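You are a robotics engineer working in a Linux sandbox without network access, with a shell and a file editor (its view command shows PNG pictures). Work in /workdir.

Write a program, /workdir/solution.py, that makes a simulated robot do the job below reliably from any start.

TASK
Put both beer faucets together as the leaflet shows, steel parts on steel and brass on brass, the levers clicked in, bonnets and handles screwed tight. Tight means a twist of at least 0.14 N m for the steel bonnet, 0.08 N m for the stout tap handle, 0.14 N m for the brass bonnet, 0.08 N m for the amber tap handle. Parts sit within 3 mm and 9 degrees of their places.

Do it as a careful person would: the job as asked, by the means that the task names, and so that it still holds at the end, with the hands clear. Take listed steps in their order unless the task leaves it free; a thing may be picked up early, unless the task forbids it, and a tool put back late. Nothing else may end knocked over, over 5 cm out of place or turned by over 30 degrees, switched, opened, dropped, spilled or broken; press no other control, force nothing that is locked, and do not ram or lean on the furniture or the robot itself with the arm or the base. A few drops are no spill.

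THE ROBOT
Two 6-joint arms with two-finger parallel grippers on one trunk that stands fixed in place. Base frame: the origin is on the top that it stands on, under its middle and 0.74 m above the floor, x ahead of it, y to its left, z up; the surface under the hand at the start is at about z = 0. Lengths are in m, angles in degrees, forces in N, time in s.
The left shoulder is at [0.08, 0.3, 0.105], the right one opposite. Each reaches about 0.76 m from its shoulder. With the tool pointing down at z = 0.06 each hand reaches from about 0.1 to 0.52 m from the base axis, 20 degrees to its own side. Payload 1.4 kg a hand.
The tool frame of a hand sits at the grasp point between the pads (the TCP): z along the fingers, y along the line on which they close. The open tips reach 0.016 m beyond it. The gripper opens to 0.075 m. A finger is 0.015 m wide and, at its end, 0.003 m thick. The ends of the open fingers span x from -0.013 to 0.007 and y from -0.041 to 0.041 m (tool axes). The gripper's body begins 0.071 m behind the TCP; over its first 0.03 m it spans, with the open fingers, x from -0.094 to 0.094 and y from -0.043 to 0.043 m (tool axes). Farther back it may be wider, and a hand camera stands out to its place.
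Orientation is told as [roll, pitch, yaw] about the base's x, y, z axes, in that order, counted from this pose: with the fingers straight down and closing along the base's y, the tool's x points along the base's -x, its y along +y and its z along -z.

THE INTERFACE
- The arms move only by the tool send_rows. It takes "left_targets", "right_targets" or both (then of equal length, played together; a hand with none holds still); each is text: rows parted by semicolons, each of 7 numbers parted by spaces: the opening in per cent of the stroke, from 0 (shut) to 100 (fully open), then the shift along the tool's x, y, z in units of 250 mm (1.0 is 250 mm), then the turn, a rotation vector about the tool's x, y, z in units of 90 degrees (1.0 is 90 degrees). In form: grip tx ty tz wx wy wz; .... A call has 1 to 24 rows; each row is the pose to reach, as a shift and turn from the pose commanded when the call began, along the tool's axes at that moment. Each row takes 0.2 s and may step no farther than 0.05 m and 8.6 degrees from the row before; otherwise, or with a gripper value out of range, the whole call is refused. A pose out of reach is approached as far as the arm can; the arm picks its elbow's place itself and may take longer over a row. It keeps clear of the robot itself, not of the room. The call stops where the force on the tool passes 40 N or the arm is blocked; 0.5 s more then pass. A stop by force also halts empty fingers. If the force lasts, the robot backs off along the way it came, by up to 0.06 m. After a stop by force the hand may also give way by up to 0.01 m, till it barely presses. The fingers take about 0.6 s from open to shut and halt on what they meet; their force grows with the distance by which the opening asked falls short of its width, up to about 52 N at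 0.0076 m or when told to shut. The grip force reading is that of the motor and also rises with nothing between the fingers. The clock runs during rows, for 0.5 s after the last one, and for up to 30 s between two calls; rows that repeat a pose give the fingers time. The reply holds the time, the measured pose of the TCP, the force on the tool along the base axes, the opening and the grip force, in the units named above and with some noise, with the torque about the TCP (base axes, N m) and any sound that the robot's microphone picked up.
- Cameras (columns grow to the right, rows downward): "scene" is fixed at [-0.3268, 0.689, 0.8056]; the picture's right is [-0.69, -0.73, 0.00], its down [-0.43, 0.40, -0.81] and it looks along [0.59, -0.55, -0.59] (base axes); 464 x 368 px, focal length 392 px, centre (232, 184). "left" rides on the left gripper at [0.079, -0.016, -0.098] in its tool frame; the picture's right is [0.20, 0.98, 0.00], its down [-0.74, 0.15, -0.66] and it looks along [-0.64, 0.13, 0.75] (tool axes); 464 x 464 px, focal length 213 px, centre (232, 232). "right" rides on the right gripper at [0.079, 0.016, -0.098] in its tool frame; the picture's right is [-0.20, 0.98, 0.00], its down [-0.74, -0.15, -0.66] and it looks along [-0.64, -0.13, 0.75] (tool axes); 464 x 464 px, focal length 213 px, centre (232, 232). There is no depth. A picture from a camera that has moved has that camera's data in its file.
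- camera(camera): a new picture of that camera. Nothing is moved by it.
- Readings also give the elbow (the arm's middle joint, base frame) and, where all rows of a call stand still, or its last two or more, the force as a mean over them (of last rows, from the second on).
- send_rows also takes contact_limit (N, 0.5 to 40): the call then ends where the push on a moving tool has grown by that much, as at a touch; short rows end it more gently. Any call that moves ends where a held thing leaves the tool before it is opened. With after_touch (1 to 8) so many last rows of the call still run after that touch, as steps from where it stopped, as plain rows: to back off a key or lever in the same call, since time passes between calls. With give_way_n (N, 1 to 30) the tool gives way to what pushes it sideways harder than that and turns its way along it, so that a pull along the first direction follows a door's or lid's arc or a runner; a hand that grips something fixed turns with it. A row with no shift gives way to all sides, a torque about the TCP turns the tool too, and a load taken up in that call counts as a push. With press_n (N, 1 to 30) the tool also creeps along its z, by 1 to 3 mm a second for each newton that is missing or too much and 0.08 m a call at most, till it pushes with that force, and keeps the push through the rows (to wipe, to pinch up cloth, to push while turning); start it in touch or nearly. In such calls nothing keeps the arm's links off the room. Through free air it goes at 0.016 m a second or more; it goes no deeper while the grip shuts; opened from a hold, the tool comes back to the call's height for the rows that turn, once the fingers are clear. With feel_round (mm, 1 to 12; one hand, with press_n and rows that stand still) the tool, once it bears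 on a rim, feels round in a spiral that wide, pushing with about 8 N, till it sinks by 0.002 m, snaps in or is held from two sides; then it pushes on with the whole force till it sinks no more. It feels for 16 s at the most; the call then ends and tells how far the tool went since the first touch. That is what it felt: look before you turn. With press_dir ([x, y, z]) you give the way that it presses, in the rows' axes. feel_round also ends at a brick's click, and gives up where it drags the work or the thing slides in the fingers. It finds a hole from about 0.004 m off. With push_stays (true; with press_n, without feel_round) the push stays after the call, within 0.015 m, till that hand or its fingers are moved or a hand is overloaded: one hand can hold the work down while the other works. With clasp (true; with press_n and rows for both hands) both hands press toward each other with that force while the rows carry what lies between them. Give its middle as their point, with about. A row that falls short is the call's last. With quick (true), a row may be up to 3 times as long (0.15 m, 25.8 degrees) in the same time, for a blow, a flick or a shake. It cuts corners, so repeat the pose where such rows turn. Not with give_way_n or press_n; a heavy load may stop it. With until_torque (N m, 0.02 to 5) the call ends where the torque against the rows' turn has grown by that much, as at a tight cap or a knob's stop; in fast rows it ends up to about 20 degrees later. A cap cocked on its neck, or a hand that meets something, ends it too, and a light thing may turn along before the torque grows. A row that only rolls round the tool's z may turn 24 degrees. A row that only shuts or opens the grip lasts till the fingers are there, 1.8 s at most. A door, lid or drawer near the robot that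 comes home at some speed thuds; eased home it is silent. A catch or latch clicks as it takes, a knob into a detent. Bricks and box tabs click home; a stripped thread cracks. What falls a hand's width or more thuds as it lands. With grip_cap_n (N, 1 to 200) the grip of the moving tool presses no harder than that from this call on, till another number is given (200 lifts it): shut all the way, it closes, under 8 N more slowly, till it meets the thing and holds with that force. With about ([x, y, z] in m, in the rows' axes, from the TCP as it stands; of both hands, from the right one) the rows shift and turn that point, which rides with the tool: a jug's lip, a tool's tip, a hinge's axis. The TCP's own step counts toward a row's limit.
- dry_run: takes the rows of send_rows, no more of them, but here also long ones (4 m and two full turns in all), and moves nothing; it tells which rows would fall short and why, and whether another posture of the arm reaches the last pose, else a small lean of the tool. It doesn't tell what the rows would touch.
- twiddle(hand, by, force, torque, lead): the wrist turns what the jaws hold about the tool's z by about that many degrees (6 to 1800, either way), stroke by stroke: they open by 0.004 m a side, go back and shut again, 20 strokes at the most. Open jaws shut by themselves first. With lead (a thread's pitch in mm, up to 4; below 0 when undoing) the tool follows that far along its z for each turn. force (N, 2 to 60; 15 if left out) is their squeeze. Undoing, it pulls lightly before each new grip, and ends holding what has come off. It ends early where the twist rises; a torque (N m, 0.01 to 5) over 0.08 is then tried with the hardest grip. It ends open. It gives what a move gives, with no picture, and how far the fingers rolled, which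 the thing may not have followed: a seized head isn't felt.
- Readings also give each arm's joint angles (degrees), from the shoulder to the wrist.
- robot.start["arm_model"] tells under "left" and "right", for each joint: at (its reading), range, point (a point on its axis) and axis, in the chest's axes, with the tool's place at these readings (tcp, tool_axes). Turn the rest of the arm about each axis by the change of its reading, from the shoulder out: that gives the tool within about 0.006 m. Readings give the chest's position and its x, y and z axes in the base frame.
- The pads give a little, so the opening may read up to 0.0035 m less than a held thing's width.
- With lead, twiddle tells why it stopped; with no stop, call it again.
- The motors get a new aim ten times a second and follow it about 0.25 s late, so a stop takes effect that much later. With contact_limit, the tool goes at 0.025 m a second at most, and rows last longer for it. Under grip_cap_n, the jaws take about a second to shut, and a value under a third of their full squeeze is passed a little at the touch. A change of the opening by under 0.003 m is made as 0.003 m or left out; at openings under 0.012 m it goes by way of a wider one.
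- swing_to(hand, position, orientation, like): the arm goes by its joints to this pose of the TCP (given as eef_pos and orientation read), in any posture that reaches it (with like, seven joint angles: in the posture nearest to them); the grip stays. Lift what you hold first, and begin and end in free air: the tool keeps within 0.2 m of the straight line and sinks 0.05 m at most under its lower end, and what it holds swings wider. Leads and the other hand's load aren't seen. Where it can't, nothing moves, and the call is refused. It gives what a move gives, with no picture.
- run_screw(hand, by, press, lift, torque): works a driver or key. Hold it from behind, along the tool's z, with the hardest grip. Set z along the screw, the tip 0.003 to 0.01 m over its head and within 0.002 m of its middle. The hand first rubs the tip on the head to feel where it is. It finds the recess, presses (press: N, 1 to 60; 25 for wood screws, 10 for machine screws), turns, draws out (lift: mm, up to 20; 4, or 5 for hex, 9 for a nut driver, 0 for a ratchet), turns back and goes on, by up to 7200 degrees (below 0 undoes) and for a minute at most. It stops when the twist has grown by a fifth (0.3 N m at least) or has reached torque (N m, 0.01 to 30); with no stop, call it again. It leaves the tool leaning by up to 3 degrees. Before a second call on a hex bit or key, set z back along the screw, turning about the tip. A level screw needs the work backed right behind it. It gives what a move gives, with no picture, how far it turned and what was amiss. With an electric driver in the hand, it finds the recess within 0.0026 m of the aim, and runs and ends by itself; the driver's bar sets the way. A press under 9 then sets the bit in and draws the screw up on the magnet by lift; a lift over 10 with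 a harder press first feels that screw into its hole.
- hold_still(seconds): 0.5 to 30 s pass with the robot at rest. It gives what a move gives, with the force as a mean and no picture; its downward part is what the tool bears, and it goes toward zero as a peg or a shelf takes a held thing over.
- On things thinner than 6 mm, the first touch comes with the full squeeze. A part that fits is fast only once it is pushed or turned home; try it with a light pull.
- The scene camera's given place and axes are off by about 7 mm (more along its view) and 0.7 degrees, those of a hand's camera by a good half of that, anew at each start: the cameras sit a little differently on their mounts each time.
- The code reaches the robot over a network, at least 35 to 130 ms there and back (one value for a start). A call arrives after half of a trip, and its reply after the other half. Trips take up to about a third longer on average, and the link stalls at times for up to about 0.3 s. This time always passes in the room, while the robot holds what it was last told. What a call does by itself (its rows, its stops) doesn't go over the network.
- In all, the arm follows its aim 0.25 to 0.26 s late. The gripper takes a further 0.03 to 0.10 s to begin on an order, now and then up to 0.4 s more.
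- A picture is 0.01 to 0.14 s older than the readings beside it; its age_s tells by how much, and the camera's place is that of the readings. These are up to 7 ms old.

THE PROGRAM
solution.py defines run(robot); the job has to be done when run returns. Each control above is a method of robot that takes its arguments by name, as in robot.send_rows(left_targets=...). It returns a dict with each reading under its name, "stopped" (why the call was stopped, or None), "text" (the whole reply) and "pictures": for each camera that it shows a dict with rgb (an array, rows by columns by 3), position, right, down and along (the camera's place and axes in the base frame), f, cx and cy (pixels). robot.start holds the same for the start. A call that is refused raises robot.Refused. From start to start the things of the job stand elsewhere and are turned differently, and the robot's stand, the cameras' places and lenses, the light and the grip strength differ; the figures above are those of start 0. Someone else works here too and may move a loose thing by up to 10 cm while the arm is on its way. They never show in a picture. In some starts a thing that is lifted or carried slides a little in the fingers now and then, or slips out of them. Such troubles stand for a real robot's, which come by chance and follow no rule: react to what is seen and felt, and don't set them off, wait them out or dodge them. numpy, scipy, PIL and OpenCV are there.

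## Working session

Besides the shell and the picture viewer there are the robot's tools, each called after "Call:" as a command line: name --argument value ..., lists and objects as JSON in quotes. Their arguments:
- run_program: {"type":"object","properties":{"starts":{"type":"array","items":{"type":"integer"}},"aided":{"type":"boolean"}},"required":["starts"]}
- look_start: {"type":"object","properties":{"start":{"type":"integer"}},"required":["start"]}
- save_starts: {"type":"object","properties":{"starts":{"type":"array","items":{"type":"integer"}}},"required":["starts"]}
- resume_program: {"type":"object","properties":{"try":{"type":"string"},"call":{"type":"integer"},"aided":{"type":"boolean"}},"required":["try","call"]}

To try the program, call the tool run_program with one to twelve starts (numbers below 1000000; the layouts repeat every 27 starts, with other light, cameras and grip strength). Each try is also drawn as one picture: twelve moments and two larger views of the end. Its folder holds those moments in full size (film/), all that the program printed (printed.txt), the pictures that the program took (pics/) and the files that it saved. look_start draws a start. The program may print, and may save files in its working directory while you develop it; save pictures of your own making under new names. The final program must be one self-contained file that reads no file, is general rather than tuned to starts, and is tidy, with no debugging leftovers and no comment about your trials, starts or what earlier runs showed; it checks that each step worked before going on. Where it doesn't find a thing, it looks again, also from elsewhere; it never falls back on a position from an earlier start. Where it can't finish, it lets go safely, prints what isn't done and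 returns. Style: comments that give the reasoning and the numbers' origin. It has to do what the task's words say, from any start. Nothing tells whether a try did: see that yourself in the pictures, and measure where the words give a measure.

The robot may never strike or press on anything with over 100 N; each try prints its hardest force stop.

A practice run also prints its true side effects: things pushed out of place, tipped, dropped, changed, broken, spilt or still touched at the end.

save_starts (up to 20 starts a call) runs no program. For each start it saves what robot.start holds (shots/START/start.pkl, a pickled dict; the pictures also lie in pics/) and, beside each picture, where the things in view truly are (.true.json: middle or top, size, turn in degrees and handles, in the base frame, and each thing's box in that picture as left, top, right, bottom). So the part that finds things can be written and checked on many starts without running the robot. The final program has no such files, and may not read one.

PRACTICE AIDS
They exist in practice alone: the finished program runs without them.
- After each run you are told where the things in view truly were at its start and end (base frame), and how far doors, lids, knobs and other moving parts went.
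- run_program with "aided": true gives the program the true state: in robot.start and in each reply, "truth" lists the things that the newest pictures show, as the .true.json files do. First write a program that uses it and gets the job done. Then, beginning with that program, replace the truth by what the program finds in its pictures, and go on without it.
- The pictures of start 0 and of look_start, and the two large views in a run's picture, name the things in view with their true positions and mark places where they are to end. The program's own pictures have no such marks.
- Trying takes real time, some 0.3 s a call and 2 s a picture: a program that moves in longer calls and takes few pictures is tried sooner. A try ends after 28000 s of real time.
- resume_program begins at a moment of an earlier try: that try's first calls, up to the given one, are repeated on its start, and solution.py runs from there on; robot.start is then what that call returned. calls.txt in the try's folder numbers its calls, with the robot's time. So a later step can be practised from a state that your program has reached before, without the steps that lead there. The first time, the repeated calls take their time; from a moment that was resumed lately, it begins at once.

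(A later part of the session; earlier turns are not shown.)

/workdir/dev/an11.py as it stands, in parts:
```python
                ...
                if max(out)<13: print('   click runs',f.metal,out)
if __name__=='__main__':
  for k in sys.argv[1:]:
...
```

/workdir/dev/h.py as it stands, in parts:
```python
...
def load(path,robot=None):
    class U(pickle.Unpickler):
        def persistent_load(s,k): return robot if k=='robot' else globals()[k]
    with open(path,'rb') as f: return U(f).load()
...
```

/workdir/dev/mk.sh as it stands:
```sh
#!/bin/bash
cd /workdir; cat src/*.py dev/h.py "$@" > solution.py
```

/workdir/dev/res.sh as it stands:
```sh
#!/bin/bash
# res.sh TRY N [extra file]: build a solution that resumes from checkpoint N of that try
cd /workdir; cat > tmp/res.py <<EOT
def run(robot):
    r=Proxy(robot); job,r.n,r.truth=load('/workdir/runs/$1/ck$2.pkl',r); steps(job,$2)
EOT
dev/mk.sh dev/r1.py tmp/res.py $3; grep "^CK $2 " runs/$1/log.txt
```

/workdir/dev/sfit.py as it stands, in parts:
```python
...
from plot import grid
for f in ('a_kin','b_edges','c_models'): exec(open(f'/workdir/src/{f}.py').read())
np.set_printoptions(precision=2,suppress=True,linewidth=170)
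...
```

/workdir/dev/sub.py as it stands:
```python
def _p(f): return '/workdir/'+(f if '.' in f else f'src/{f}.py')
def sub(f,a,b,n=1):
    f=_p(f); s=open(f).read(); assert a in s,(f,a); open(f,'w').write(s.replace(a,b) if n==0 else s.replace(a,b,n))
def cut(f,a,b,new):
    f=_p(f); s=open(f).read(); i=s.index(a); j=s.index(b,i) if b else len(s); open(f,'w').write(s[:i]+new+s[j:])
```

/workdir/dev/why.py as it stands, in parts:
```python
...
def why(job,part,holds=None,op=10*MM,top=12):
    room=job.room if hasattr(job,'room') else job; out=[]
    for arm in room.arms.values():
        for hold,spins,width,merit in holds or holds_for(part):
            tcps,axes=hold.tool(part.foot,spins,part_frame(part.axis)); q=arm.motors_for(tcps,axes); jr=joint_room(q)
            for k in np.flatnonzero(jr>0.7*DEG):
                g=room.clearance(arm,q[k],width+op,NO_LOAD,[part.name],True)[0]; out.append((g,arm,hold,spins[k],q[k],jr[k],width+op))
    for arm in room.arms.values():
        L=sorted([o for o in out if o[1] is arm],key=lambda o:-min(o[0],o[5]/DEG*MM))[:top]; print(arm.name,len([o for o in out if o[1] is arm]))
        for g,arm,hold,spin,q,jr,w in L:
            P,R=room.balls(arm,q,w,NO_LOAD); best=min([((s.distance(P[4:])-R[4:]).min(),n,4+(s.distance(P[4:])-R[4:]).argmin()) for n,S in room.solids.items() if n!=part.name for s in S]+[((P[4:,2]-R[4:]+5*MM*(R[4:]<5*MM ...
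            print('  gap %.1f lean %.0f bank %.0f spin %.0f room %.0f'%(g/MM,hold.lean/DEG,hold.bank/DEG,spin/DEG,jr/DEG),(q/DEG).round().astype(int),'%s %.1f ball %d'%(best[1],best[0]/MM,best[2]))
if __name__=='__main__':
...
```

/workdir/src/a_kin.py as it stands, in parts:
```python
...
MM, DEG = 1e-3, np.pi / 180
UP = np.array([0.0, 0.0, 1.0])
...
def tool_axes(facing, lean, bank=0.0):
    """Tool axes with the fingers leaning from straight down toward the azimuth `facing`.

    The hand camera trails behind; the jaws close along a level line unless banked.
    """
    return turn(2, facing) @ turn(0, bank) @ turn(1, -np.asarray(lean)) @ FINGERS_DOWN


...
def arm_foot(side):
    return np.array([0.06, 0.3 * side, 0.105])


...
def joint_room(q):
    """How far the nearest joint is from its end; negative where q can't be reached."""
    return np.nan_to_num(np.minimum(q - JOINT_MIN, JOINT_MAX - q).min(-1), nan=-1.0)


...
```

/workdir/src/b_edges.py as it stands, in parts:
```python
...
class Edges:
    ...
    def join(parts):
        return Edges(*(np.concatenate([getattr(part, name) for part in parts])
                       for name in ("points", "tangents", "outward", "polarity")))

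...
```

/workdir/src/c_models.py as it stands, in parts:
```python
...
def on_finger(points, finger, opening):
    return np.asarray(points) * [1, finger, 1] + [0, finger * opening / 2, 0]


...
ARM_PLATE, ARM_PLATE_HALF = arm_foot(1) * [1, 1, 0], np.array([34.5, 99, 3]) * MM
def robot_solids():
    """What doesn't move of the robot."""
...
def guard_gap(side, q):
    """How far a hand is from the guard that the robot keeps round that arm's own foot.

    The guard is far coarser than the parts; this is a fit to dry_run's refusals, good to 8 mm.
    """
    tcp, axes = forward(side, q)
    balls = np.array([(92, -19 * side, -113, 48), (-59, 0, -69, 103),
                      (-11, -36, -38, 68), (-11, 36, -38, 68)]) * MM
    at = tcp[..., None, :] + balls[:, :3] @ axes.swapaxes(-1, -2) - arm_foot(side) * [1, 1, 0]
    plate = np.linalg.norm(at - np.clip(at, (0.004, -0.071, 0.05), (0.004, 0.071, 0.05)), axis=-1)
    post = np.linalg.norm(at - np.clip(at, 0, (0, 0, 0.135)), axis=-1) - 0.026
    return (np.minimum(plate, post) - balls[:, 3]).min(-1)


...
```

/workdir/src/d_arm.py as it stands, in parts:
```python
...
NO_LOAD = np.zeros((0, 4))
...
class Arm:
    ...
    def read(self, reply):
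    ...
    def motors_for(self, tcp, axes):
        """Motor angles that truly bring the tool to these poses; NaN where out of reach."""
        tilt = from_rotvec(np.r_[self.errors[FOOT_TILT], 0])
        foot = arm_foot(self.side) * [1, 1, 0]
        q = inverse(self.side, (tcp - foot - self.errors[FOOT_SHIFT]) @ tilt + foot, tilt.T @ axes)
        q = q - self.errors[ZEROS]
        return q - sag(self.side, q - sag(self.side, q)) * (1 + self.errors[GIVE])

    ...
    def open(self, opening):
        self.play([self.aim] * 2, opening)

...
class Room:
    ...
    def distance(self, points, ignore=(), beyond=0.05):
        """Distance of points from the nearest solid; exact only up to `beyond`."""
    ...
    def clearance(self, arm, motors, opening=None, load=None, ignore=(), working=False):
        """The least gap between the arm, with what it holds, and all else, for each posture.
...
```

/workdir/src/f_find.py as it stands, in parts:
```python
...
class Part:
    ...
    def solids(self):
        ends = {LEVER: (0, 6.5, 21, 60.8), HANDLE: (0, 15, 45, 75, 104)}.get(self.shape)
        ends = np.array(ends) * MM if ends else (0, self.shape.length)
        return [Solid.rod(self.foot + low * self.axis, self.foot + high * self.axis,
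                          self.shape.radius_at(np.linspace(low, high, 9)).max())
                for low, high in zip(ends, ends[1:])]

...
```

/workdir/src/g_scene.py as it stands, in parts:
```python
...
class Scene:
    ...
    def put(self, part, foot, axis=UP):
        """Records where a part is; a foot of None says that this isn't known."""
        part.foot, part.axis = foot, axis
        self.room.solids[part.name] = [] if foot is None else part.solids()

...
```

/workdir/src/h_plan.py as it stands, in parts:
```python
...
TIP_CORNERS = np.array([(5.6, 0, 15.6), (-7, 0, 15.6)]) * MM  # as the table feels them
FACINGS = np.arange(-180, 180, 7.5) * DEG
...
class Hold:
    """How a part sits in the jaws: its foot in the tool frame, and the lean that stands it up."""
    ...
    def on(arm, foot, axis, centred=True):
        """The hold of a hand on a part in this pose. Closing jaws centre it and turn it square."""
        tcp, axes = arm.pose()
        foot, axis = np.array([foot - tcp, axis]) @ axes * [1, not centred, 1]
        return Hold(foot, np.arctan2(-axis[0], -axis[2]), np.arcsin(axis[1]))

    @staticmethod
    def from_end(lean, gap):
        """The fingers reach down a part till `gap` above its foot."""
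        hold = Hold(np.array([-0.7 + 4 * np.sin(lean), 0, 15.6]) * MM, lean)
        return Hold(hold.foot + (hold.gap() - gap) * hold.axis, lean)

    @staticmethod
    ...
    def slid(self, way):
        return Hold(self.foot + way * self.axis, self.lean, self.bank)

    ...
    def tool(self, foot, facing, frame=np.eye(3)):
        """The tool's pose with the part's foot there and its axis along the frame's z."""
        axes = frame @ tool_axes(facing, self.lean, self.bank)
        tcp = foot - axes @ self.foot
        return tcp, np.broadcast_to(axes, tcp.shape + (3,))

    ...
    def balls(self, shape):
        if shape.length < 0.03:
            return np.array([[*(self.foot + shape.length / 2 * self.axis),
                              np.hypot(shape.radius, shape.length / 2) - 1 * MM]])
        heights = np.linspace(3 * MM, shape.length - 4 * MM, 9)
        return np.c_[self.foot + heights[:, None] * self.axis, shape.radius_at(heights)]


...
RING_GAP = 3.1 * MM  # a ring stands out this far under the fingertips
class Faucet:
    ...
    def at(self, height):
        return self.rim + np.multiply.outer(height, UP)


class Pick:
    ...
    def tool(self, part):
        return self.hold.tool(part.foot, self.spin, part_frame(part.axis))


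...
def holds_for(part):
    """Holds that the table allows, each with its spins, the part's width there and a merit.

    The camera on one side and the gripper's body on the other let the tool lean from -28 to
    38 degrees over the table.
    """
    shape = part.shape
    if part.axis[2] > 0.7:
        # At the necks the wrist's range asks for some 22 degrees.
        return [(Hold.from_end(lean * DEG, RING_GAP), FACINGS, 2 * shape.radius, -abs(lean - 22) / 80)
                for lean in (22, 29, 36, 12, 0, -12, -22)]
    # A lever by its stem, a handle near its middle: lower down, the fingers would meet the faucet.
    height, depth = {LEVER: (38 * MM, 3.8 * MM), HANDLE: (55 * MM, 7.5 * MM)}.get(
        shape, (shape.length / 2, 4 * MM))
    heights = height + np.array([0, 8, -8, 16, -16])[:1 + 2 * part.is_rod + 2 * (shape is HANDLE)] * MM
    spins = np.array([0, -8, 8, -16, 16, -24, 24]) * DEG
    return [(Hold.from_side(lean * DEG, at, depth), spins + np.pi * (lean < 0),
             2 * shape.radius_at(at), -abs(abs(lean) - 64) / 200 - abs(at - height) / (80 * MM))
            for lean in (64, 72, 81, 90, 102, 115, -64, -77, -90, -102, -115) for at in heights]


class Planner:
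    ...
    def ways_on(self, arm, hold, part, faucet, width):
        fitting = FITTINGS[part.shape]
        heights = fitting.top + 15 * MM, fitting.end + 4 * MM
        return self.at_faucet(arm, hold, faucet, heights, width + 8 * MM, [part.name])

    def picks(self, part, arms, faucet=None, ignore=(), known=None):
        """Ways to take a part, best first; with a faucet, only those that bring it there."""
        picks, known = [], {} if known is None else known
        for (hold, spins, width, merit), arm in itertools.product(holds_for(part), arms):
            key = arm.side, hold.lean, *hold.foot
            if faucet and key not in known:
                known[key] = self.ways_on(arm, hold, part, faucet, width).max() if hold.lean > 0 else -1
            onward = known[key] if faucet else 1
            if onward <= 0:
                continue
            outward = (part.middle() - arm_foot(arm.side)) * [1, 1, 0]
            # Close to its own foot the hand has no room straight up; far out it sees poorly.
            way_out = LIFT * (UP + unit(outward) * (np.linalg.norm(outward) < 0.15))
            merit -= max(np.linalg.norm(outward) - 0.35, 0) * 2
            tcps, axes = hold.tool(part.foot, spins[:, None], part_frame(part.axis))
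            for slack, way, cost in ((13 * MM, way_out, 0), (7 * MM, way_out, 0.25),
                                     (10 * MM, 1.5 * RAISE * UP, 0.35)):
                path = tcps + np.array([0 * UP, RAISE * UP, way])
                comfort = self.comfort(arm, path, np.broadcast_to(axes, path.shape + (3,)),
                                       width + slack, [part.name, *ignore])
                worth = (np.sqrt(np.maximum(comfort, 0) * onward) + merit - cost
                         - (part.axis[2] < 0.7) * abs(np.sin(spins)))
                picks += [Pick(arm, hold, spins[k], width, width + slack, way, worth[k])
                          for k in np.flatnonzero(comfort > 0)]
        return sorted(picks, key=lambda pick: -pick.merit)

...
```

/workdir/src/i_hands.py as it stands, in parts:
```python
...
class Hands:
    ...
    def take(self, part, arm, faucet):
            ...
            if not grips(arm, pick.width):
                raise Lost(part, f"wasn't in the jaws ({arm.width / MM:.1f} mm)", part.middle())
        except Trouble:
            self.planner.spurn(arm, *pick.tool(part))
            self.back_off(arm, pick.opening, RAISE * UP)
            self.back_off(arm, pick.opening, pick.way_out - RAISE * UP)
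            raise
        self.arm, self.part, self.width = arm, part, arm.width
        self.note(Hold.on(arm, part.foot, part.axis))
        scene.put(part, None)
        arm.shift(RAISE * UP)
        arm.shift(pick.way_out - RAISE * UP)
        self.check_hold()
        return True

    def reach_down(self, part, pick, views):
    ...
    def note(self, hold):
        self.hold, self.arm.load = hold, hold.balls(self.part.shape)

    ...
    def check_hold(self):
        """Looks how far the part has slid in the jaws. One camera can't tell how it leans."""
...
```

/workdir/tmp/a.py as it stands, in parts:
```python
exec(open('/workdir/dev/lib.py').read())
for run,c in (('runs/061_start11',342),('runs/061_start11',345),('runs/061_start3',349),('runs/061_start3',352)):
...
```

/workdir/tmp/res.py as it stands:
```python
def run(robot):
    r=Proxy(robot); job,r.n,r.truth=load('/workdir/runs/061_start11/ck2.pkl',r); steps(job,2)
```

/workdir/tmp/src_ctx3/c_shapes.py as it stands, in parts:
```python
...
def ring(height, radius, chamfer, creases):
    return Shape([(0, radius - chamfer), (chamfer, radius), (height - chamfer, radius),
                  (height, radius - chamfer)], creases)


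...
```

```bash
cd /workdir; cat > dev/an13.py <<'E'
import sys; exec(open('/workdir/dev/lib.py').read())
def explore(job,part,gap=3.1*MM,op=8*MM):
    room=job.room
    for arm in room.arms.values():
        out=[]
        for lean in range(-28,40,6):
            for bank in range(-40,41,8):
                axes=tool_axes(FACINGS,lean*DEG,bank*DEG); w=2*part.shape.radius+op
                tips=np.concatenate([on_finger(TIP_CORNERS,f,2*part.shape.radius) for f in(-1,1)])
                mid=TIP_CORNERS.mean(0); tcps=part.foot-axes@mid
                low=(tcps[:,None]+tips@axes.swapaxes(1,2))[...,2].min(1); tcps[:,2]+=part.foot[2]+gap-low
                q=arm.motors_for(tcps,axes); jr=joint_room(q)
                for k in np.flatnonzero(jr>2*DEG):
                    P,R=room.balls(arm,q[k],w,NO_LOAD)
                    best=min([((s.distance(P[4:])-R[4:]).min(),n,4+(s.distance(P[4:])-R[4:]).argmin()) for n,S in room.solids.items() if n!=part.name for s in S]+[((P[4:,2]-R[4:]+5*MM*(R[4:]<5*MM)).min(),'floor',4+(P[4:,2]-R[4:]).argmin())])
                    out.append((guard_gap(arm.side,q[k]),best,lean,bank,FACINGS[k],q[k],jr[k],room.clearance(arm,q[k],w,NO_LOAD,[part.name],True)[0]))
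        print(arm.name,len(out))
        for g,best,lean,bank,f,q,jr,c in sorted([o for o in out if o[1][0]>-1*MM],key=lambda o:-min(o[0],20*MM)-min(o[1][0],5*MM))[:14]:
            print(' guard %.0f clear %.1f lean %d bank %d facing %.0f room %.0f'%(g/MM,c/MM,lean,bank,f/DEG,jr/DEG),(q/DEG).round().astype(int),'%s %.1f ball %d'%(best[1],best[0]/MM,best[2]))
if __name__=='__main__':
    job,n,truth=load(sys.argv[1]); p=next(p for p in job.scene.parts if p.name==sys.argv[2]); print(p.foot/MM); explore(job,p)
E
python3 dev/an13.py runs/064_start11/mis826.pkl "brass collar"; python3 dev/an13.py runs/064_start3/mis459.pkl "first cup"; cat dev/dry2.py | head -40; cat dev/gfit.py | head -5
```

```text
[ 106.38 -367.46    1.51]
left 236
right 4402
 guard 20 clear 6.1 lean -28 bank 32 facing -22 room 16 [-53  15 131  72  80 -41] floor 6.1 ball 14
 guard 20 clear 6.1 lean -28 bank 32 facing -15 room 15 [-48  15 131  73  82 -43] floor 6.1 ball 14
 guard 19 clear 6.8 lean -28 bank 24 facing -22 room 18 [-49  11 133  70  83 -34] floor 8.0 ball 14
 guard 17 clear 6.3 lean -28 bank 24 facing -15 room 18 [-44  11 133  70  85 -36] floor 8.0 ball 14
 guard 17 clear 6.1 lean -28 bank 32 facing -30 room 16 [-57  15 131  72  78 -39] floor 6.1 ball 14
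 guard 16 clear 6.1 lean -28 bank 32 facing -7 room 15 [-43  15 131  73  84 -45] floor 6.1 ball 14
 guard 16 clear 6.0 lean -22 bank 32 facing -15 room 17 [-51  11 133  71  80 -45] floor 7.1 ball 14
 guard 16 clear 6.0 lean -22 bank 24 facing -22 room 20 [-52   5 135  68  82 -36] floor 8.0 ball 14
 guard 16 clear 5.9 lean -22 bank 32 facing -22 room 17 [-56  11 133  71  78 -43] floor 7.1 ball 14
 guard 16 clear 2.2 lean -28 bank 16 facing -15 room 20 [-40   7 136  68  88 -28] floor 8.8 ball 14
 guard 19 clear 1.8 lean -28 bank 40 facing -7 room 12 [-46  20 129  76  81 -52] floor 1.8 ball 14
 guard 15 clear 5.7 lean -28 bank 24 facing -30 room 18 [-53  11 133  70  82 -31] floor 8.0 ball 14
 guard 15 clear 5.7 lean -22 bank 40 facing 0 room 13 [-45  17 130  75  81 -56] floor 6.3 ball 14
 guard 18 clear 1.8 lean -28 bank 40 facing -15 room 12 [-51  20 129  76  79 -50] floor 1.8 ball 14
[ 103.87 -219.36    0.62]
left 1706
 guard 343 clear 7.9 lean -28 bank -16 facing 0 room 19 [71 61 45 69 58 71] floor 7.9 ball 37
 guard 343 clear 4.2 lean -28 bank -8 facing 7 room 13 [71 63 39 75 61 80] brass collar 6.7 ball 29
 guard 342 clear 5.6 lean -22 bank -24 facing -7 room 31 [71 54 58 57 60 65] stand 5.6 ball 9
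 guard 346 clear 7.9 lean -22 bank -16 facing -7 room 13 [72 64 35 75 63 65] floor 7.9 ball 37
 guard 341 clear 7.9 lean -22 bank -16 facing 0 room 25 [72 56 52 63 64 74] floor 7.9 ball 37
 guard 292 clear 6.7 lean -22 bank 16 facing 150 room 5 [  93   33   93   29  103 -113] robot 6.7 ball 6
 guard 285 clear 7.1 lean -22 bank 24 facing 150 room 6 [  92   29  102   17   99 -112] floor 7.1 ball 14
 guard 279 clear 6.2 lean -22 bank 32 facing 150 room 7 [  91   26  110    5   96 -111] floor 6.2 ball 14
 guard 351 clear 7.1 lean -16 bank -24 facing -22 room 18 [72 62 39 70 63 51] floor 7.1 ball 37
 guard 345 clear 7.1 lean -16 bank -24 facing -15 room 29 [72 54 54 59 64 60] floor 7.1 ball 37
 guard 340 clear 5.2 lean -16 bank -24 facing -7 room 37 [73 49 65 51 66 68] brass lever 5.2 ball 9
 guard 349 clear 7.9 lean -16 bank -16 facing -15 room 9 [74 67 28 79 68 60] floor 7.9 ball 37
 guard 344 clear 7.9 lean -16 bank -16 facing -7 room 21 [74 58 46 67 69 68] floor 7.9 ball 37
 guard 340 clear 7.9 lean -16 bank -16 facing 0 room 29 [74 52 57 59 70 76] floor 7.9 ball 37
right 4485
 guard 4 clear 2.0 lean -22 bank -24 facing 45 room 19 [ 69   7 134  69 100  30] stand 2.0 ball 63
 guard 3 clear 1.8 lean -16 bank -24 facing 38 room 21 [ 68   2 136  67 100  35] robot 1.8 ball 34
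 guard 3 clear 0.9 lean -28 bank -40 facing 60 room 14 [ 83  20 130  74 109  40] robot 0.9 ball 35
 guard 2 clear 1.3 lean -22 bank -32 facing 52 room 17 [ 78  11 133  71 105  35] robot 1.3 ball 35
 guard 4 clear -0.9 lean -22 bank -32 facing 45 room 17 [ 73  12 132  71 104  38] stand -0.9 ball 63
 guard 1 clear 2.1 lean -10 bank -16 facing 30 room 24 [ 62  -8 141  64  97  33] robot 2.1 ball 34
 guard 1 clear 1.8 lean -16 bank 0 facing 15 room 27 [ 38 -11 144  61  82  21] stand 1.8 ball 10
 guard 1 clear 1.3 lean -28 bank -32 facing 60 room 16 [ 79  15 131  72 105  32] robot 1.3 ball 35
 guard 0 clear 1.7 lean -16 bank -24 facing 45 room 21 [ 72   2 137  67 102  32] robot 1.7 ball 34
 guard 2 clear 0.0 lean -22 bank -40 facing 45 room 14 [ 77  17 130  74 107  45] stand 0.0 ball 63
 guard 1 clear 1.0 lean -16 bank -32 facing 38 room 18 [ 72   8 134  70 104  42] robot 1.0 ball 34
 guard 1 clear 0.3 lean -16 bank -32 facing 30 room 17 [ 68   9 133  71 102  45] stand 0.3 ball 64
 guard -4 clear 1.1 lean -22 bank -40 facing -45 room 13 [ 21  14 137  75  83  70] brass collar 4.7 ball 51
 guard 0 clear 0.4 lean -22 bank -40 facing 52 room 15 [ 82  16 131  73 109  43] robot 0.4 ball 34
exec(open('/workdir/dev/dry.py').read().split("if __name__")[0])
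from scipy.optimize import minimize
Q=[];Y=[];O=[]
for ph,path,oth,k,why in rows:
    if why and 'body' not in why and 'other' not in why: continue
    for j in ([k-1,k-2] if k<24 else [23,20]):
        if j>=0: Q.append(path[j]); Y.append(1); O.append(oth)
    if k<24: Q.append(path[k]); Y.append(-1); O.append(oth)
Q=np.array(Q);Y=np.array(Y);O=np.array(O)
P0=dict(ua_r=45,ua_r2=45,ua_x=0,el_r=50,fa_r=40,fa_r0=45,fa_x=0,fa_x0=0,p_r=42,w_r=42,m_r=36,m_z=-140,sh_r=55,sh_w=10,ft_r=50,ft_h=70,mb_r=50,mb_h=60,mb_x=0,ma_x=0,ma_z=50,mt_x=-100,mt_y=0,ma_r=30,pad=5,cam_r=24,cam_x=87,cam_z=-107,body_r=20,fin=0,opad=5)
K=list(P0)
def model(side,q,d):
    (sh,el,pi,wr),tcp,ax=chain(side,q); yaw=turn(2,-side*q[:,0]); ua=yaw@turn(1,q[:,1]); fa=yaw@turn(1,q[:,1]+q[:,2])
    up=[sh+s*(el-sh)+ua[...,0]*d['ua_x'] for s in(.15,.3,.45,.6,.8)]+[el]; ur=list(np.linspace(d['ua_r'],d['ua_r2'],5))+[d['el_r']]
    up+=[sh+s*yaw[...,1]*d['sh_w'] for s in(-1,1)]; ur+=[d['sh_r']]*2
    lo=[el+s*(pi-el)+fa[...,0]*(d['fa_x0']+(d['fa_x']-d['fa_x0'])*s) for s in(.25,.4,.55,.7,.85)]+[pi,(pi+wr)/2,wr]; lr=list(np.linspace(d['fa_r0'],d['fa_r'],5))+[d['p_r'],(d['p_r']+d['w_r'])/2,d['w_r']]
    h=hand_balls(side,0.075); h[:-14,3]+=d['fin']; h[-14:-5,3]=d['body_r']; h[-5:-3,3]=d['m_r']; h[-4,2]=d['m_z']; h[-3]=d['cam_x'],-.018*side,d['cam_z'],d['cam_r']
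    h=h[np.r_[0,3,13,15,16,18,19,22,23,26,36,38,39,41,42,45,46:60] if len(h)==60 else slice(None)]
    return np.stack(up,1),np.array(ur),np.concatenate([np.stack(lo,1),tcp[:,None]+h[:,:3]@ax.swapaxes(-1,-2)],1),np.r_[lr,h[:,3]]
UO,IO=np.unique(O,axis=0,return_inverse=True)
def gap(x):
    d=dict(zip(K,x*MM)); U,ur,L,lr=model(1,Q,d)
    own=(np.linalg.norm(L[:,5:,None]-U[:,None],axis=-1)-lr[5:,None]-ur).min((1,2))
    f=lambda s,P=L,r=lr:(s.distance(P)-r).min(1)
    foot=f(Solid.rod((.06,.3,0),(.06,.3,d['ft_h']),d['ft_r'])); mb=f(Solid.rod((d['mb_x'],0,0),(d['mb_x'],0,d['mb_h']),d['mb_r']))
    ma=f(Solid.rod((d['ma_x'],0,d['ma_z']),(d['mt_x'],d['mt_y'],.65),d['ma_r']))
    a,ar,b,br=model(-1,UO,d); B=np.concatenate([a,b],1)[IO.ravel()]; ot=(np.sqrt(np.maximum((L**2).sum(-1)[:,:,None]+(B**2).sum(-1)[:,None]-2*L@B.swapaxes(1,2),0))-lr[:,None]-np.r_[ar,br]).min((1,2))-d['opad']
    return np.stack([own,foot,mb,ma,ot],1)/MM-x[K.index('pad')]
x0=np.array(list(P0.values()),float)
def res(x):
    g=gap(x).min(1); return np.r_[np.maximum(0,2-Y*g)/2,(x-x0)/15]
print(len(hand_balls(1,.075)))
r=least_squares(res,x0,loss='soft_l1',max_nfev=40,diff_step=None,x_scale=10); x=r.x
print(' '.join('%s=%.0f'%z for z in zip(K,x)))
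g=gap(x)
for j,n in enumerate(['own','foot','mastball','mast','other']):
    b=g[(Y<0)&(g.argmin(1)==j),j]; print(n,len(b),'bad pct',np.percentile(b,[5,50,90,98,100]) if len(b) else '','ok pct',np.percentile(g[Y>0,j],[0,0.1,1,3]))
import sys; sys.path.insert(0,'/workdir/dev')
import g1,pickle
from plot import grid
for f in ('a_kin','b_edges'): exec(open(f'/workdir/src/{f}.py').read())
np.set_printoptions(precision=2,suppress=True,linewidth=170)
```

```bash
cd /workdir; cat dev/dry.py | head -30; cat dev/an12.py | head -50; grep -rl "dry" runs/*/ --include=*.pkl -m1 2>/dev/null | head; ls runs/059_start0 runs/060_start5 | head -30
```

```text
exec(open('/workdir/dev/lib.py').read())
import re,collections
from dev.plot import *
D=pickle.load(open('runs/013_start0/dry.pkl','rb'))
print(collections.Counter((p,re.search(r'row \d+: ([^;]*)',t).group(1) if t else None) for p,_,_,t in D))
rows=[]
for ph,path,oth,t in D:
    k=int(re.search(r'row (\d+)',t).group(1))-1 if t else 24
    why=re.search(r'row \d+: ([^;]*)',t).group(1) if t else None
    rows.append((ph,path,oth,k,why))
def balls(side,q):
    h=hand_balls(side,0.075); tcp,ax=forward(side,q); L,r=link_balls(side,q)
    return np.concatenate([L,tcp[...,None,:]+h[:,:3]@ax.swapaxes(-1,-2)],-2),np.r_[r,h[:,3]]
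def gaps(q,oth):
    P,r=balls(1,q); O,ro=balls(-1,oth)
    own=(np.linalg.norm(P[:,7:,None]-P[:,None,:4],axis=-1)-r[7:,None]-r[:4]).min((1,2))
    f=lambda S:np.min([s.distance(P[:,4:])-r[4:] for s in S],(0,2))
    ot=(np.linalg.norm(P[:,:,None]-O,axis=-1)-r[:,None]-ro).min((1,2))
    return np.stack([own,f(FEET[1:]),f(MAST[:1]),f(MAST[1:]),ot],1)
if __name__=='__main__':
  ok=[];bad=[]
  for ph,path,oth,k,why in rows:
    if why and 'body' not in why and 'other' not in why: continue
    g=gaps(path,oth)
    if k>0: ok+=list(g[:k])
    if k<24: bad.append(g[k])
  ok=np.array(ok)*1e3; bad=np.array(bad)*1e3
  for j,n in enumerate(['own','foot','mastball','mast','other']):
    b=bad[bad.argmin(1)==j,j]; print(n,len(b),'bad pct',np.percentile(b,[5,50,90,98,100]) if len(b) else '','ok pct',np.percentile(ok[:,j],[0,0.1,1,3]))
exec(open('/workdir/dev/lib.py').read())
job,n,truth=load('/workdir/runs/035_start0/ck8.pkl')
for a in job.arms.values():
    p,r=job.room.balls(a,a.motors); d=job.room.distance(p)-r
    print(a.name,a.aim/DEG,a.pose()[0]/MM,job.room.clearance(a,a.aim)/MM,d[4:].min()/MM,d[4:].argmin()+4,a.opening,a.width)
print([f.rim/MM for f in job.faucets])
runs/005_start1/kba.pkl
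runs/005_start1/log.pkl
runs/005_start2/kba.pkl
runs/005_start2/log.pkl
runs/005_start6/kba.pkl
runs/005_start6/log.pkl
runs/008_start1/log.pkl
runs/008_start2/log.pkl
runs/008_start6/log.pkl
runs/010_start1/shots.pkl
runs/059_start0:
calls.txt
dry.pkl
film
film.png
log.txt
pics
printed.txt
solution.py

runs/060_start5:
1161_hold.pkl
1161_hold.png
1166_over.pkl
1166_over.png
1170_watch.pkl
1170_watch0.png
1170_watch1.png
1180_watch.pkl
1180_watch0.png
1180_watch1.png
1436_done.png
1462_hold.pkl
1462_hold.png
1467_over.pkl
1467_over.png
1471_watch.pkl
1471_watch0.png
1471_watch1.png
1481_watch.pkl
```

```bash
cd /workdir; tail -32 runs/059_start0/solution.py; cat runs/059_start0/log.txt | head; python3 - <<'E'
import pickle,collections,re
D=pickle.load(open('/workdir/runs/059_start0/dry.pkl','rb')); print(len(D)); 
for d in D[:3]: print(d[-1] if isinstance(d[-1],str) else d)
print(collections.Counter(re.sub(r'[\d.]+','N',d[-1])[:300] for d in D if isinstance(d[-1],str)).most_common(8))
E
ls tmp/*.py
```

```text
LOGF=open('log.txt','w') if 'start' in os.path.basename(os.getcwd()) else sys.stdout
HOOKS={}
def hook(name,*a):
    if name in HOOKS: HOOKS[name](*a)
TN={'amber handle':'amber tap handle','stout handle':'stout tap handle','first cup':'bearing cup','second cup':'bearing cup','first seat':'lever seat','second seat':'lever seat'}
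def true_of(robot,part,near):
    L=[t for t in robot.seen if t['name']==TN.get(part.name,part.name)]
    return min(L,key=lambda t:np.linalg.norm(t['centre']-near)) if L else None
def overlay(v,items,name,half=40,z=6):
    c=v.pixels(items[0][1]+items[0][2]*min(items[0][0].length/2,0.03))
    M=np.array([[z,0,z*(half-c[0])],[0,z,z*(half-c[1])]]); im=cv2.warpAffine(v.rgb,M,(2*half*z,)*2,flags=cv2.INTER_CUBIC).clip(0,255).astype(np.uint8)[...,::-1].copy()
    for (shape,place,axis),col in zip(items,[(0,0,255),(0,255,0),(255,255,0)]):
        axes=axes_about(axis); e=shape.edges((v.place-place)@axes,1.5*MM).moved(place,axes)
        for a in v.pixels(e.points)@M[:,:2].T+M[:,2]: cv2.circle(im,tuple((a*16).astype(int)),14,col,-1,cv2.LINE_AA,4)
    cv2.imwrite(name+'.png',im)
def run(robot):
    r=Proxy(robot); arm=Arm(r,-1); rng=np.random.default_rng(1); out=[]
    arm.follow([arm.motors_for(np.array([0.32,-0.3,0.1]),tool_axes(0,10*DEG))])
    while len(out)<600:
        phi=rng.uniform(-100,110)*DEG; facing=phi+rng.uniform(-np.pi,np.pi); lean=rng.uniform(-28,38)*DEG; bank=rng.choice([0,rng.uniform(-24,24)])*DEG
        z=rng.choice([0.012,0.012,0.02,0.03,0.06]); axes=tool_axes(facing,lean,bank)
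        P=arm_foot(-1)*[1,1,0]+np.linspace(0.26,0.05,22)[:,None]*heading(phi)+z*UP
        q=inverse(-1,P,np.array([axes]*22)); ok=joint_room(q)>1*DEG
        if not ok[0]: continue
        n=np.argmin(np.r_[ok,False])
        if n<8: continue
        aims=np.r_[np.linspace(arm.aim,q[0],9)[1:],q[1:n][::-1][::2][::-1]]
        op=rng.choice([0.028,0.028,0.044])
        try: txt=r.dry_run(**arm.rows(aims,op))['text']
        except r.Refused as e: continue
        out.append((aims,op,txt,phi,facing,lean,bank,z))
    pickle.dump(out,open('dry.pkl','wb')); print(out[0][2])
600
(array([[-2.69405854e-03, -3.50763978e-02,  1.98110655e+00,
         1.02913375e+00,  1.57285513e+00, -2.35857021e-01],
       [-5.38811708e-03, -3.11069112e-02,  2.02712849e+00,
         1.00214845e+00,  1.57491394e+00, -4.71714042e-01],
       [-8.08217561e-03, -2.71374246e-02,  2.07315043e+00,
         9.75163139e-01,  1.57697275e+00, -7.07571063e-01],
       [-1.07762342e-02, -2.31679380e-02,  2.11917237e+00,
         9.48177831e-01,  1.57903155e+00, -9.43428083e-01],
       [-1.34702927e-02, -1.91984514e-02,  2.16519431e+00,
         9.21192524e-01,  1.58109036e+00, -1.17928510e+00],
       [-1.61643512e-02, -1.52289648e-02,  2.21121625e+00,
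         8.94207216e-01,  1.58314917e+00, -1.41514213e+00],
       [-1.88584098e-02, -1.12594782e-02,  2.25723819e+00,
         8.67221909e-01,  1.58520797e+00, -1.65099915e+00],
       [-2.15524683e-02, -7.28999163e-03,  2.30326014e+00,
         8.40236601e-01,  1.58726678e+00, -1.88685617e+00],
       [-1.41581883e-02, -4.50864681e-02,  2.33988575e+00,
         8.41529409e-01,  1.58730615e+00, -1.87946099e+00],
       [ 2.68753355e-03, -1.23142328e-01,  2.41020388e+00,
         8.49546012e-01,  1.58739248e+00, -1.86261318e+00],
       [ 2.29658757e-02, -2.05092288e-01,  2.47645130e+00,
         8.65586126e-01,  1.58749015e+00, -1.84233226e+00],
       [ 4.78218516e-02, -2.91668555e-01,  2.53831488e+00,
         8.90715177e-01,  1.58760050e+00, -1.81747304e+00],
       [ 7.89583279e-02, -3.83533602e-01,  2.59533326e+00,
         9.26087082e-01,  1.58772408e+00, -1.78633238e+00],
       [ 1.19008468e-01, -4.81130497e-01,  2.64689009e+00,
         9.72807953e-01,  1.58785888e+00, -1.74627668e+00],
       [ 1.72232783e-01, -5.84405501e-01,  2.69222272e+00,
         1.03166241e+00,  1.58799565e+00, -1.69304473e+00],
       [ 2.45887926e-01, -6.92322374e-01,  2.73046539e+00,
         1.10260814e+00,  1.58810451e+00, -1.61937870e+00],
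       [ 3.53002790e-01, -8.02027964e-01,  2.76075734e+00,
         1.18387721e+00,  1.58809526e+00, -1.51224778e+00],
       [ 5.17771006e-01, -9.07365691e-01,  2.78246044e+00,
         1.27033581e+00,  1.58769464e+00, -1.34745591e+00],
       [ 7.82114339e-01, -9.96148753e-01,  2.79554031e+00,
         1.35032109e+00,  1.58610488e+00, -1.08308285e+00]]), np.float64(0.044), "right hand would fall short: row 15, 16, 17, 18, 19 (row 15: the arm would meet the robot's body; short by 0.015 m and 0.0 degrees; no clear posture reaches the last pose from here)", -0.19375677947141506, 1.8652593431458246, -0.017328623645109127, np.float64(0.0), np.float64(0.012))
(array([[ 4.55615938e-02, -2.06572100e-02,  1.96471822e+00,
         1.03111886e+00,  1.62691175e+00,  1.46359307e-01],
       [ 9.11231876e-02, -2.26853550e-03,  1.99435183e+00,
         1.00611867e+00,  1.68302718e+00,  2.92718614e-01],
       [ 1.36684781e-01,  1.61201390e-02,  2.02398543e+00,
         9.81118468e-01,  1.73914261e+00,  4.39077920e-01],
       [ 1.82246375e-01,  3.45088134e-02,  2.05361904e+00,
         9.56118270e-01,  1.79525803e+00,  5.85437227e-01],
       [ 2.27807969e-01,  5.28974879e-02,  2.08325265e+00,
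         9.31118072e-01,  1.85137346e+00,  7.31796534e-01],
       [ 2.73369563e-01,  7.12861623e-02,  2.11288626e+00,
         9.06117874e-01,  1.90748889e+00,  8.78155841e-01],
       [ 3.18931157e-01,  8.96748368e-02,  2.14251987e+00,
         8.81117677e-01,  1.96360432e+00,  1.02451515e+00],
       [ 3.64492751e-01,  1.08063511e-01,  2.17215348e+00,
         8.56117479e-01,  2.01971974e+00,  1.17087445e+00],
       [ 3.69683859e-01,  7.27333497e-02,  2.21122703e+00,
         8.54874846e-01,  2.01974055e+00,  1.17663648e+00],
       [ 3.81328675e-01,  6.74110944e-04,  2.28639753e+00,
         8.57373578e-01,  2.01973999e+00,  1.18956217e+00],
       [ 3.95024743e-01, -7.37105367e-02,  2.35760032e+00,
         8.67152842e-01,  2.01965574e+00,  1.20476415e+00],
       [ 4.11359589e-01, -1.50959951e-01,  2.42473054e+00,
         8.85136990e-01,  2.01943714e+00,  1.22289246e+00],
       [ 4.31165221e-01, -2.31564048e-01,  2.48756095e+00,
         9.12437403e-01,  2.01899989e+00,  1.24486579e+00],
       [ 4.55657379e-01, -3.15885443e-01,  2.54574004e+00,
         9.50338821e-01,  2.01819856e+00,  1.27202263e+00],
       [ 4.86679419e-01, -4.04012056e-01,  2.59879593e+00,
         1.00025399e+00,  2.01677118e+00,  1.30638350e+00],
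       [ 5.27151644e-01, -4.95495053e-01,  2.64615775e+00,
         1.06362615e+00,  2.01421980e+00,  1.35112768e+00],
       [ 5.81947621e-01, -5.88900747e-01,  2.68721642e+00,
         1.14175490e+00,  2.00953414e+00,  1.41150302e+00],
       [ 6.59707860e-01, -6.81063674e-01,  2.72146455e+00,
         1.23550605e+00,  2.00049764e+00,  1.49664199e+00],
       [ 7.76770079e-01, -7.65884478e-01,  2.74878326e+00,
         1.34472946e+00,  1.98180022e+00,  1.62323770e+00]]), np.float64(0.028), "right hand would fall short: row 16, 17, 18, 19 (row 16: the arm would meet the robot's body; short by 0.015 m and 0.0 degrees; no clear posture reaches the last pose from here)", 0.22706900729185195, -0.8427581698797406, 0.4195124777172547, np.float64(-0.1648751142628942), np.float64(0.012))
(array([[-0.17494964,  0.01304943,  1.92252542,  1.0688252 ,  1.55671445,
         0.05628274],
       [-0.34989928,  0.06514474,  1.90996623,  1.08153134,  1.54263258,
         0.11256547],
       [-0.52484892,  0.11724005,  1.89740704,  1.09423748,  1.5285507 ,
         0.16884821],
       [-0.69979856,  0.16933536,  1.88484785,  1.10694362,  1.51446883,
         0.22513094],
       [-0.8747482 ,  0.22143067,  1.87228866,  1.11964976,  1.50038695,
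         0.28141368],
       [-1.04969784,  0.27352598,  1.85972947,  1.1323559 ,  1.48630508,
         0.33769642],
       [-1.22464748,  0.32562129,  1.84717028,  1.14506204,  1.4722232 ,
         0.39397915],
       [-1.39959712,  0.3777166 ,  1.83461109,  1.15776818,  1.45814133,
         0.45026189],
       [-1.4040895 ,  0.34342556,  1.88273574,  1.14442732,  1.45916002,
         0.44585888],
       [-1.41395331,  0.27510718,  1.97504381,  1.12150347,  1.46140424,
         0.4361948 ],
       [-1.42519165,  0.2066192 ,  2.06259747,  1.10362521,  1.46397353,
         0.42518984],
       [-1.43810982,  0.13737057,  2.14582557,  1.09097503,  1.46694269,
         0.41254745],
       [-1.45310939,  0.06678483,  2.22499702,  1.08388479,  1.47041088,
         0.3978779 ],
       [-1.47072877, -0.00571746,  2.30024423,  1.08283038,  1.47451214,
         0.38065931],
       [-1.49170549, -0.0807254 ,  2.3715738 ,  1.08842768,  1.47943176,
         0.36017753],
       [-1.51707514, -0.1588297 ,  2.43886846,  1.1014213 ,  1.48543232,
         0.33543114],
       [-1.54833321, -0.24059108,  2.50188284,  1.12265187,  1.49289669,
         0.3049759 ],
       [-1.58770976, -0.3264692 ,  2.56023639,  1.15297695,  1.50240118,
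         0.26666101],
       [-1.63865263, -0.41668587,  2.61340759,  1.19309848,  1.51484372,
         0.21716504]]), np.float64(0.028), "right hand would fall short: row 15, 16, 17, 18, 19 (row 15: the arm would meet the robot's body; short by 0.006 m and 0.0 degrees; no clear posture reaches the last pose from here)", -1.2540407720901963, -1.8627998321021033, -0.25432857776281614, np.float64(0.0), np.float64(0.03))
[]
tmp/a.py
tmp/e.py
tmp/f_old.py
tmp/fix.py
tmp/p.py
tmp/res.py
```

```bash
cd /workdir; cat > tmp/e.py <<'E'
exec(open('/workdir/dev/sub.py').read())
sub('c_models','''    """How far a hand is from the guard that the robot keeps round that arm's own foot.
''','''    """How far a hand is from the guard that the robot keeps round the nearer arm's foot.
''')
sub('c_models','''    at = tcp[..., None, :] + balls[:, :3] @ axes.swapaxes(-1, -2) - arm_foot(side) * [1, 1, 0]
''','''    at = tcp[..., None, :] + balls[:, :3] @ axes.swapaxes(-1, -2)
    at[..., 1] = abs(at[..., 1])
    at -= ARM_PLATE
''')
sub('h_plan','''    def from_end(lean, gap):
        """The fingers reach down a part till `gap` above its foot."""
        hold = Hold(np.array([-0.7 + 4 * np.sin(lean), 0, 15.6]) * MM, lean)
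        return Hold(hold.foot + (hold.gap() - gap) * hold.axis, lean)
''','''    def from_end(lean, gap, bank=0.0):
        """The fingers reach down a part till `gap` above its foot."""
        hold = Hold(np.array([-0.7 + 4 * np.sin(lean), 0, 15.6]) * MM, lean, bank)
        return hold.slid(hold.gap() - gap)
''')
sub('h_plan','''        return [(Hold.from_end(lean * DEG, RING_GAP), FACINGS, 2 * shape.radius, -abs(lean - 22) / 80)
                for lean in (22, 29, 36, 12, 0, -12, -22)]
''','''        holds = [(Hold.from_end(lean * DEG, RING_GAP), FACINGS, 2 * shape.radius, -abs(lean - 22) / 80)
                 for lean in (22, 29, 36, 12, 0, -12, -22)]
        # Beside an arm's foot the hand has to slant sideways too, which only serves to move a ring
        # away. The lower finger then just clears the mat, and the upper one has to reach the ring.
        for lean, bank in itertools.product((-26, -14, 0, 18, 34), np.array([14, -14, 24, -24]) * DEG):
            slant = abs(np.sin(bank))
            gap = 0.7 * MM + (shape.radius + 5 * MM) * slant
            if gap + shape.radius * slant < shape.length - 2.5 * MM:
                holds.append((Hold.from_end(lean * DEG, gap, bank), FACINGS,
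                              2 * shape.radius + 5 * MM * slant, -0.3 - slant))
        return holds
''')
sub('h_plan','''            key = arm.side, hold.lean, *hold.foot
            if faucet and key not in known:
                known[key] = self.ways_on(arm, hold, part, faucet, width).max() if hold.lean > 0 else -1
''','''            key = arm.side, hold.lean, *hold.foot
            if faucet and (hold.lean <= 0 or hold.bank):
                continue
            if faucet and key not in known:
                known[key] = self.ways_on(arm, hold, part, faucet, width).max()
''')
sub('i_hands','''        self.note(Hold.on(arm, part.foot, part.axis))
''','''        self.note(Hold.on(arm, part.foot, part.axis, centred=not pick.hold.bank))
''')
sub('i_hands','''        self.check_hold()
        return True
''','''        if not pick.hold.bank:
            self.check_hold()
        return True
''')
E
python3 tmp/e.py; cat > dev/an14.py <<'E'
import sys,time; exec(open('/workdir/dev/lib.py').read())
job,n,truth=load('/workdir/runs/064_start11/mis826.pkl'); sc=job.scene
name=sys.argv[1]; p=next(p for p in sc.parts if p.name==name); p.faucet=None
for q in sc.parts: sc.put(q,None)
sc.room.solids['robot']=robot_solids(); sc.room.solids['boards']=[]
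for a in sc.arms.values(): a.errors=a.errors*0
Y=np.arange(-0.43,-0.16,0.02)
print('   ',' '.join('%8.0f'%(y/MM) for y in Y))
for x in (0.08,0.105,0.115,0.13,0.145):
    row=[]
    for y in Y:
        f=np.array([x,y,0])
        if sc.room.distance((f+2*MM*UP)[None],[name])[0]<p.shape.radius: row.append('       #'); continue
        sc.put(p,f); t=time.time(); P=job.planner.picks(p,sc.arms.values()); dt=time.time()-t
        g=max([guard_gap(k.arm.side,k.arm.motors_for(*k.tool(p))) for k in P[:60]],default=0)
        row.append('%s%s%3.0f/%-2.0f'%(P[0].arm.name[0],'b' if P[0].hold.bank else ' ',10*P[0].merit,min(g/MM,99)) if P else '       -')
    print('%3.0f'%(x/MM),' '.join(row),'%.1f'%dt,flush=True)
E
python3 dev/an14.py "first seat" > tmp/o1.txt & python3 dev/an14.py "brass collar" > tmp/o2.txt; wait; cat tmp/o1.txt tmp/o2.txt
```

```text
        -430     -410     -390     -370     -350     -330     -310     -290     -270     -250     -230     -210     -190     -170
 80 rb  4/31 rb  1/9         #        #        #        #        #        #        #        #        #        # rb  1/12 r   5/29 0.6
105 r   5/31 rb  4/27 rb  2/15 rb  1/1         -        -        #        #        -        - lb -4/-1 rb -1/6  rb  2/20 r   6/39 0.7
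115 r   6/33 r   4/34 rb  4/24 rb  2/9         -        -        -        - rb -3/-7 rb -4/-7 r  -1/7  r   0/13 r   5/16 r   7/41 0.8
130 r   8/38 r   6/32 rb  4/36 rb  3/23 rb  2/7  rb  2/9  rb  2/4  rb  1/6  rb  2/8  rb  1/7  r   3/21 r   3/19 r   7/20 r   7/33 0.8
145 r  10/38 r   9/36 r   6/34 rb  4/32 rb  4/26 rb  4/24 rb  3/21 rb  2/21 rb  4/23 r   4/22 r   5/20 r   7/23 r   6/26 r   7/31 0.8
        -430     -410     -390     -370     -350     -330     -310     -290     -270     -250     -230     -210     -190     -170
 80 rb  4/31 rb  1/9         #        #        #        #        #        #        #        #        #        # rb  1/12 r   5/29 1.0
105 r   5/31 rb  4/25 rb  2/15 rb  1/9  rb -3/-3        -        #        #        - lb-13/-8 lb -4/-1 rb -1/6  rb  2/22 r   6/39 1.2
115 r   6/33 r   4/27 rb  4/24 rb  2/18 rb -2/6  rb -1/2  rb -4/-6 rb -5/-7 rb -3/-7 rb -4/2  r  -1/7  r   0/13 r   5/23 r   7/37 1.1
130 r   8/38 r   6/32 rb  4/36 rb  3/23 rb  2/20 rb  2/15 rb  2/10 rb  1/8  rb  2/8  rb  1/16 r   3/21 r   3/19 r   7/20 r   7/34 1.2
145 r  10/38 r   9/36 r   6/34 rb  4/32 rb  4/26 rb  4/29 rb  3/25 rb  2/23 rb  4/23 r   4/22 r   5/20 r   7/23 r   6/26 r   7/31 1.2
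```

```bash
cd /workdir; cat > dev/x9.py <<'E'
_steps=steps
def steps(job,first): _steps(job,first,first+NSTEPS)
E
(cat dev/x9.py; echo NSTEPS=1) > tmp/x.py; dev/res.sh 064_start11 9 tmp/x.py; grep -B12 -A12 "amber handle slipped" runs/064_start5/log.txt | cut -c1-200;  grep -B8 -A3 "amber handle slipped" runs/064_start3/log.txt | cut -c1-200
```

```text
CK 9 818
   rel (226, -105.0, 4, [0.186, 0.053, 0.207])
  done [0.185, 0.06, 0.207] 0 [ 4.22 -1.07 -0.8 ]
CK 11 1087
===== 11 handle brass call 1087 t 1839.9
amber handle right lean 64 merit 0.37 
refit amber handle [-1.44 -0.56 -0.9 ] [0.62 0.59]
refit amber handle [ 0.57 -0.94  3.14] [0.61 0.58 0.76]
felt 1.1 seen 3.5
hold [ 1.44 -0.   -0.62] [0.62]
  true hold [-0.8  -2.23  3.34] tilt 87/87
the right arm was stopped on its way: stopped in row 6 (right hand): the held thing left the tool; the commanded pose is now the measured one
spurned [ 48.21 -42.69 125.43  35.93  64.88 -11.45]
MISHAP 1113 the amber handle slipped out | check_grip < bring_over < place < fit 
find amber handle 0.70 [ 323.16 -351.3    16.79] [-0.59  0.8   0.08]
amber handle right lean 64 merit 0.42 
refit amber handle [0.34 0.49 4.93] [0.73 0.64]
refit amber handle [0.62 0.45 1.41] [0.72 0.64 0.81]
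hold [0.33 0.   1.37] [0.67]
  true hold [-0.7  -2.07  3.22] tilt 88/87
  true over [ 0.59 -3.11  0.52] tilt 1/2
watch 13 2 0.133624337911605
watched [-3.46 -1.29  4.49] -3.0 bank 0.3 [0.71 0.97]
  true watch [ 1.97 -0.45  2.55] tilt 2/2
sink [0. 0.] [ 0.05  1.41 29.17]
watched [ 1.23 -1.06  0.91] 0.5 bank 1.3 [0.78 0.89]
refit stout handle [1.08 4.01 1.42] [0.43 0.55]
refit amber handle [-0.26 -0.53  1.23] [0.59 0.69]
refit amber handle [ 0.22  0.22 -0.3 ] [0.59 0.7  0.66]
felt 1.7 seen 0.6
hold [-0.02  0.    1.43] [0.56]
  true hold [-4.43 -1.41  2.08] tilt 88/88
the right arm was stopped on its way: stopped in row 5 (right hand): the held thing left the tool; the commanded pose is now the measured one
spurned [-27.69 -17.49 142.1   60.68 111.65 102.05]
MISHAP 1005 the amber handle slipped out | check_grip < set_aside < move_aside < search 
find amber handle 0.65 [ 296.93 -383.4    21.89] [-0.99 -0.07 -0.08]
find second cup 0.16 [ 102.81 -218.45    0.72] [0. 0. 1.]
robot [-2.6  -0.24  0.  ] -0.24803212815649597
```

Call:
resume_program --try "064_start11" --call 818 --aided true

```text
start 11: the program ran to its end; ended at 1454 s after 71 calls; force stops 0; side effects: none; picture: runs/065_start11/film.png
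truly, at the start (base frame, m): steel collar middle [0.195, 0.229, 0.007], turned 122.0 degrees; bearing cup middle [0.466, -0.154, 0.006], turned 61.0 degrees; steel lever middle [0.435, -0.138, 0.007], turned -87.0 degrees; steel bonnet middle [0.089, -0.121, 0.009], turned -92.0 degrees; stout tap handle middle [0.391, 0.25, 0.011], turned -1.0 degrees; brass lever middle [0.214, 0.121, 0.007], turned -14.0 degrees; drying board middle [0.36, -0.305, 0.014], turned -90.0 degrees; drying board middle [0.338, 0.207, 0.014], turned -83.0 degrees; leaflet middle [0.598, 0.325, 0.133], turned -76.0 degrees; faucet parts card middle [0.61, -0.347, 0.142], turned -106.0 degrees
truly, at the end (base frame, m): steel collar middle [0.235, 0.01, 0.147], turned 137.0 degrees; brass collar middle [0.235, -0.111, 0.147], turned -95.0 degrees; steel lever middle [0.235, 0.01, 0.136], turned -112.0 degrees; steel bonnet middle [0.235, 0.01, 0.132], turned -99.0 degrees; stout tap handle middle [0.391, 0.25, 0.011], turned -1.0 degrees; brass lever middle [0.235, -0.11, 0.136], turned 150.0 degrees; brass bonnet middle [0.235, -0.11, 0.132], turned 105.0 degrees; drying board middle [0.338, 0.207, 0.014], turned -83.0 degrees; drying board middle [0.36, -0.305, 0.014], turned -90.0 degrees; leaflet middle [0.598, 0.325, 0.133], turned -76.0 degrees; faucet parts card middle [0.61, -0.347, 0.142], turned -106.0 degrees
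```

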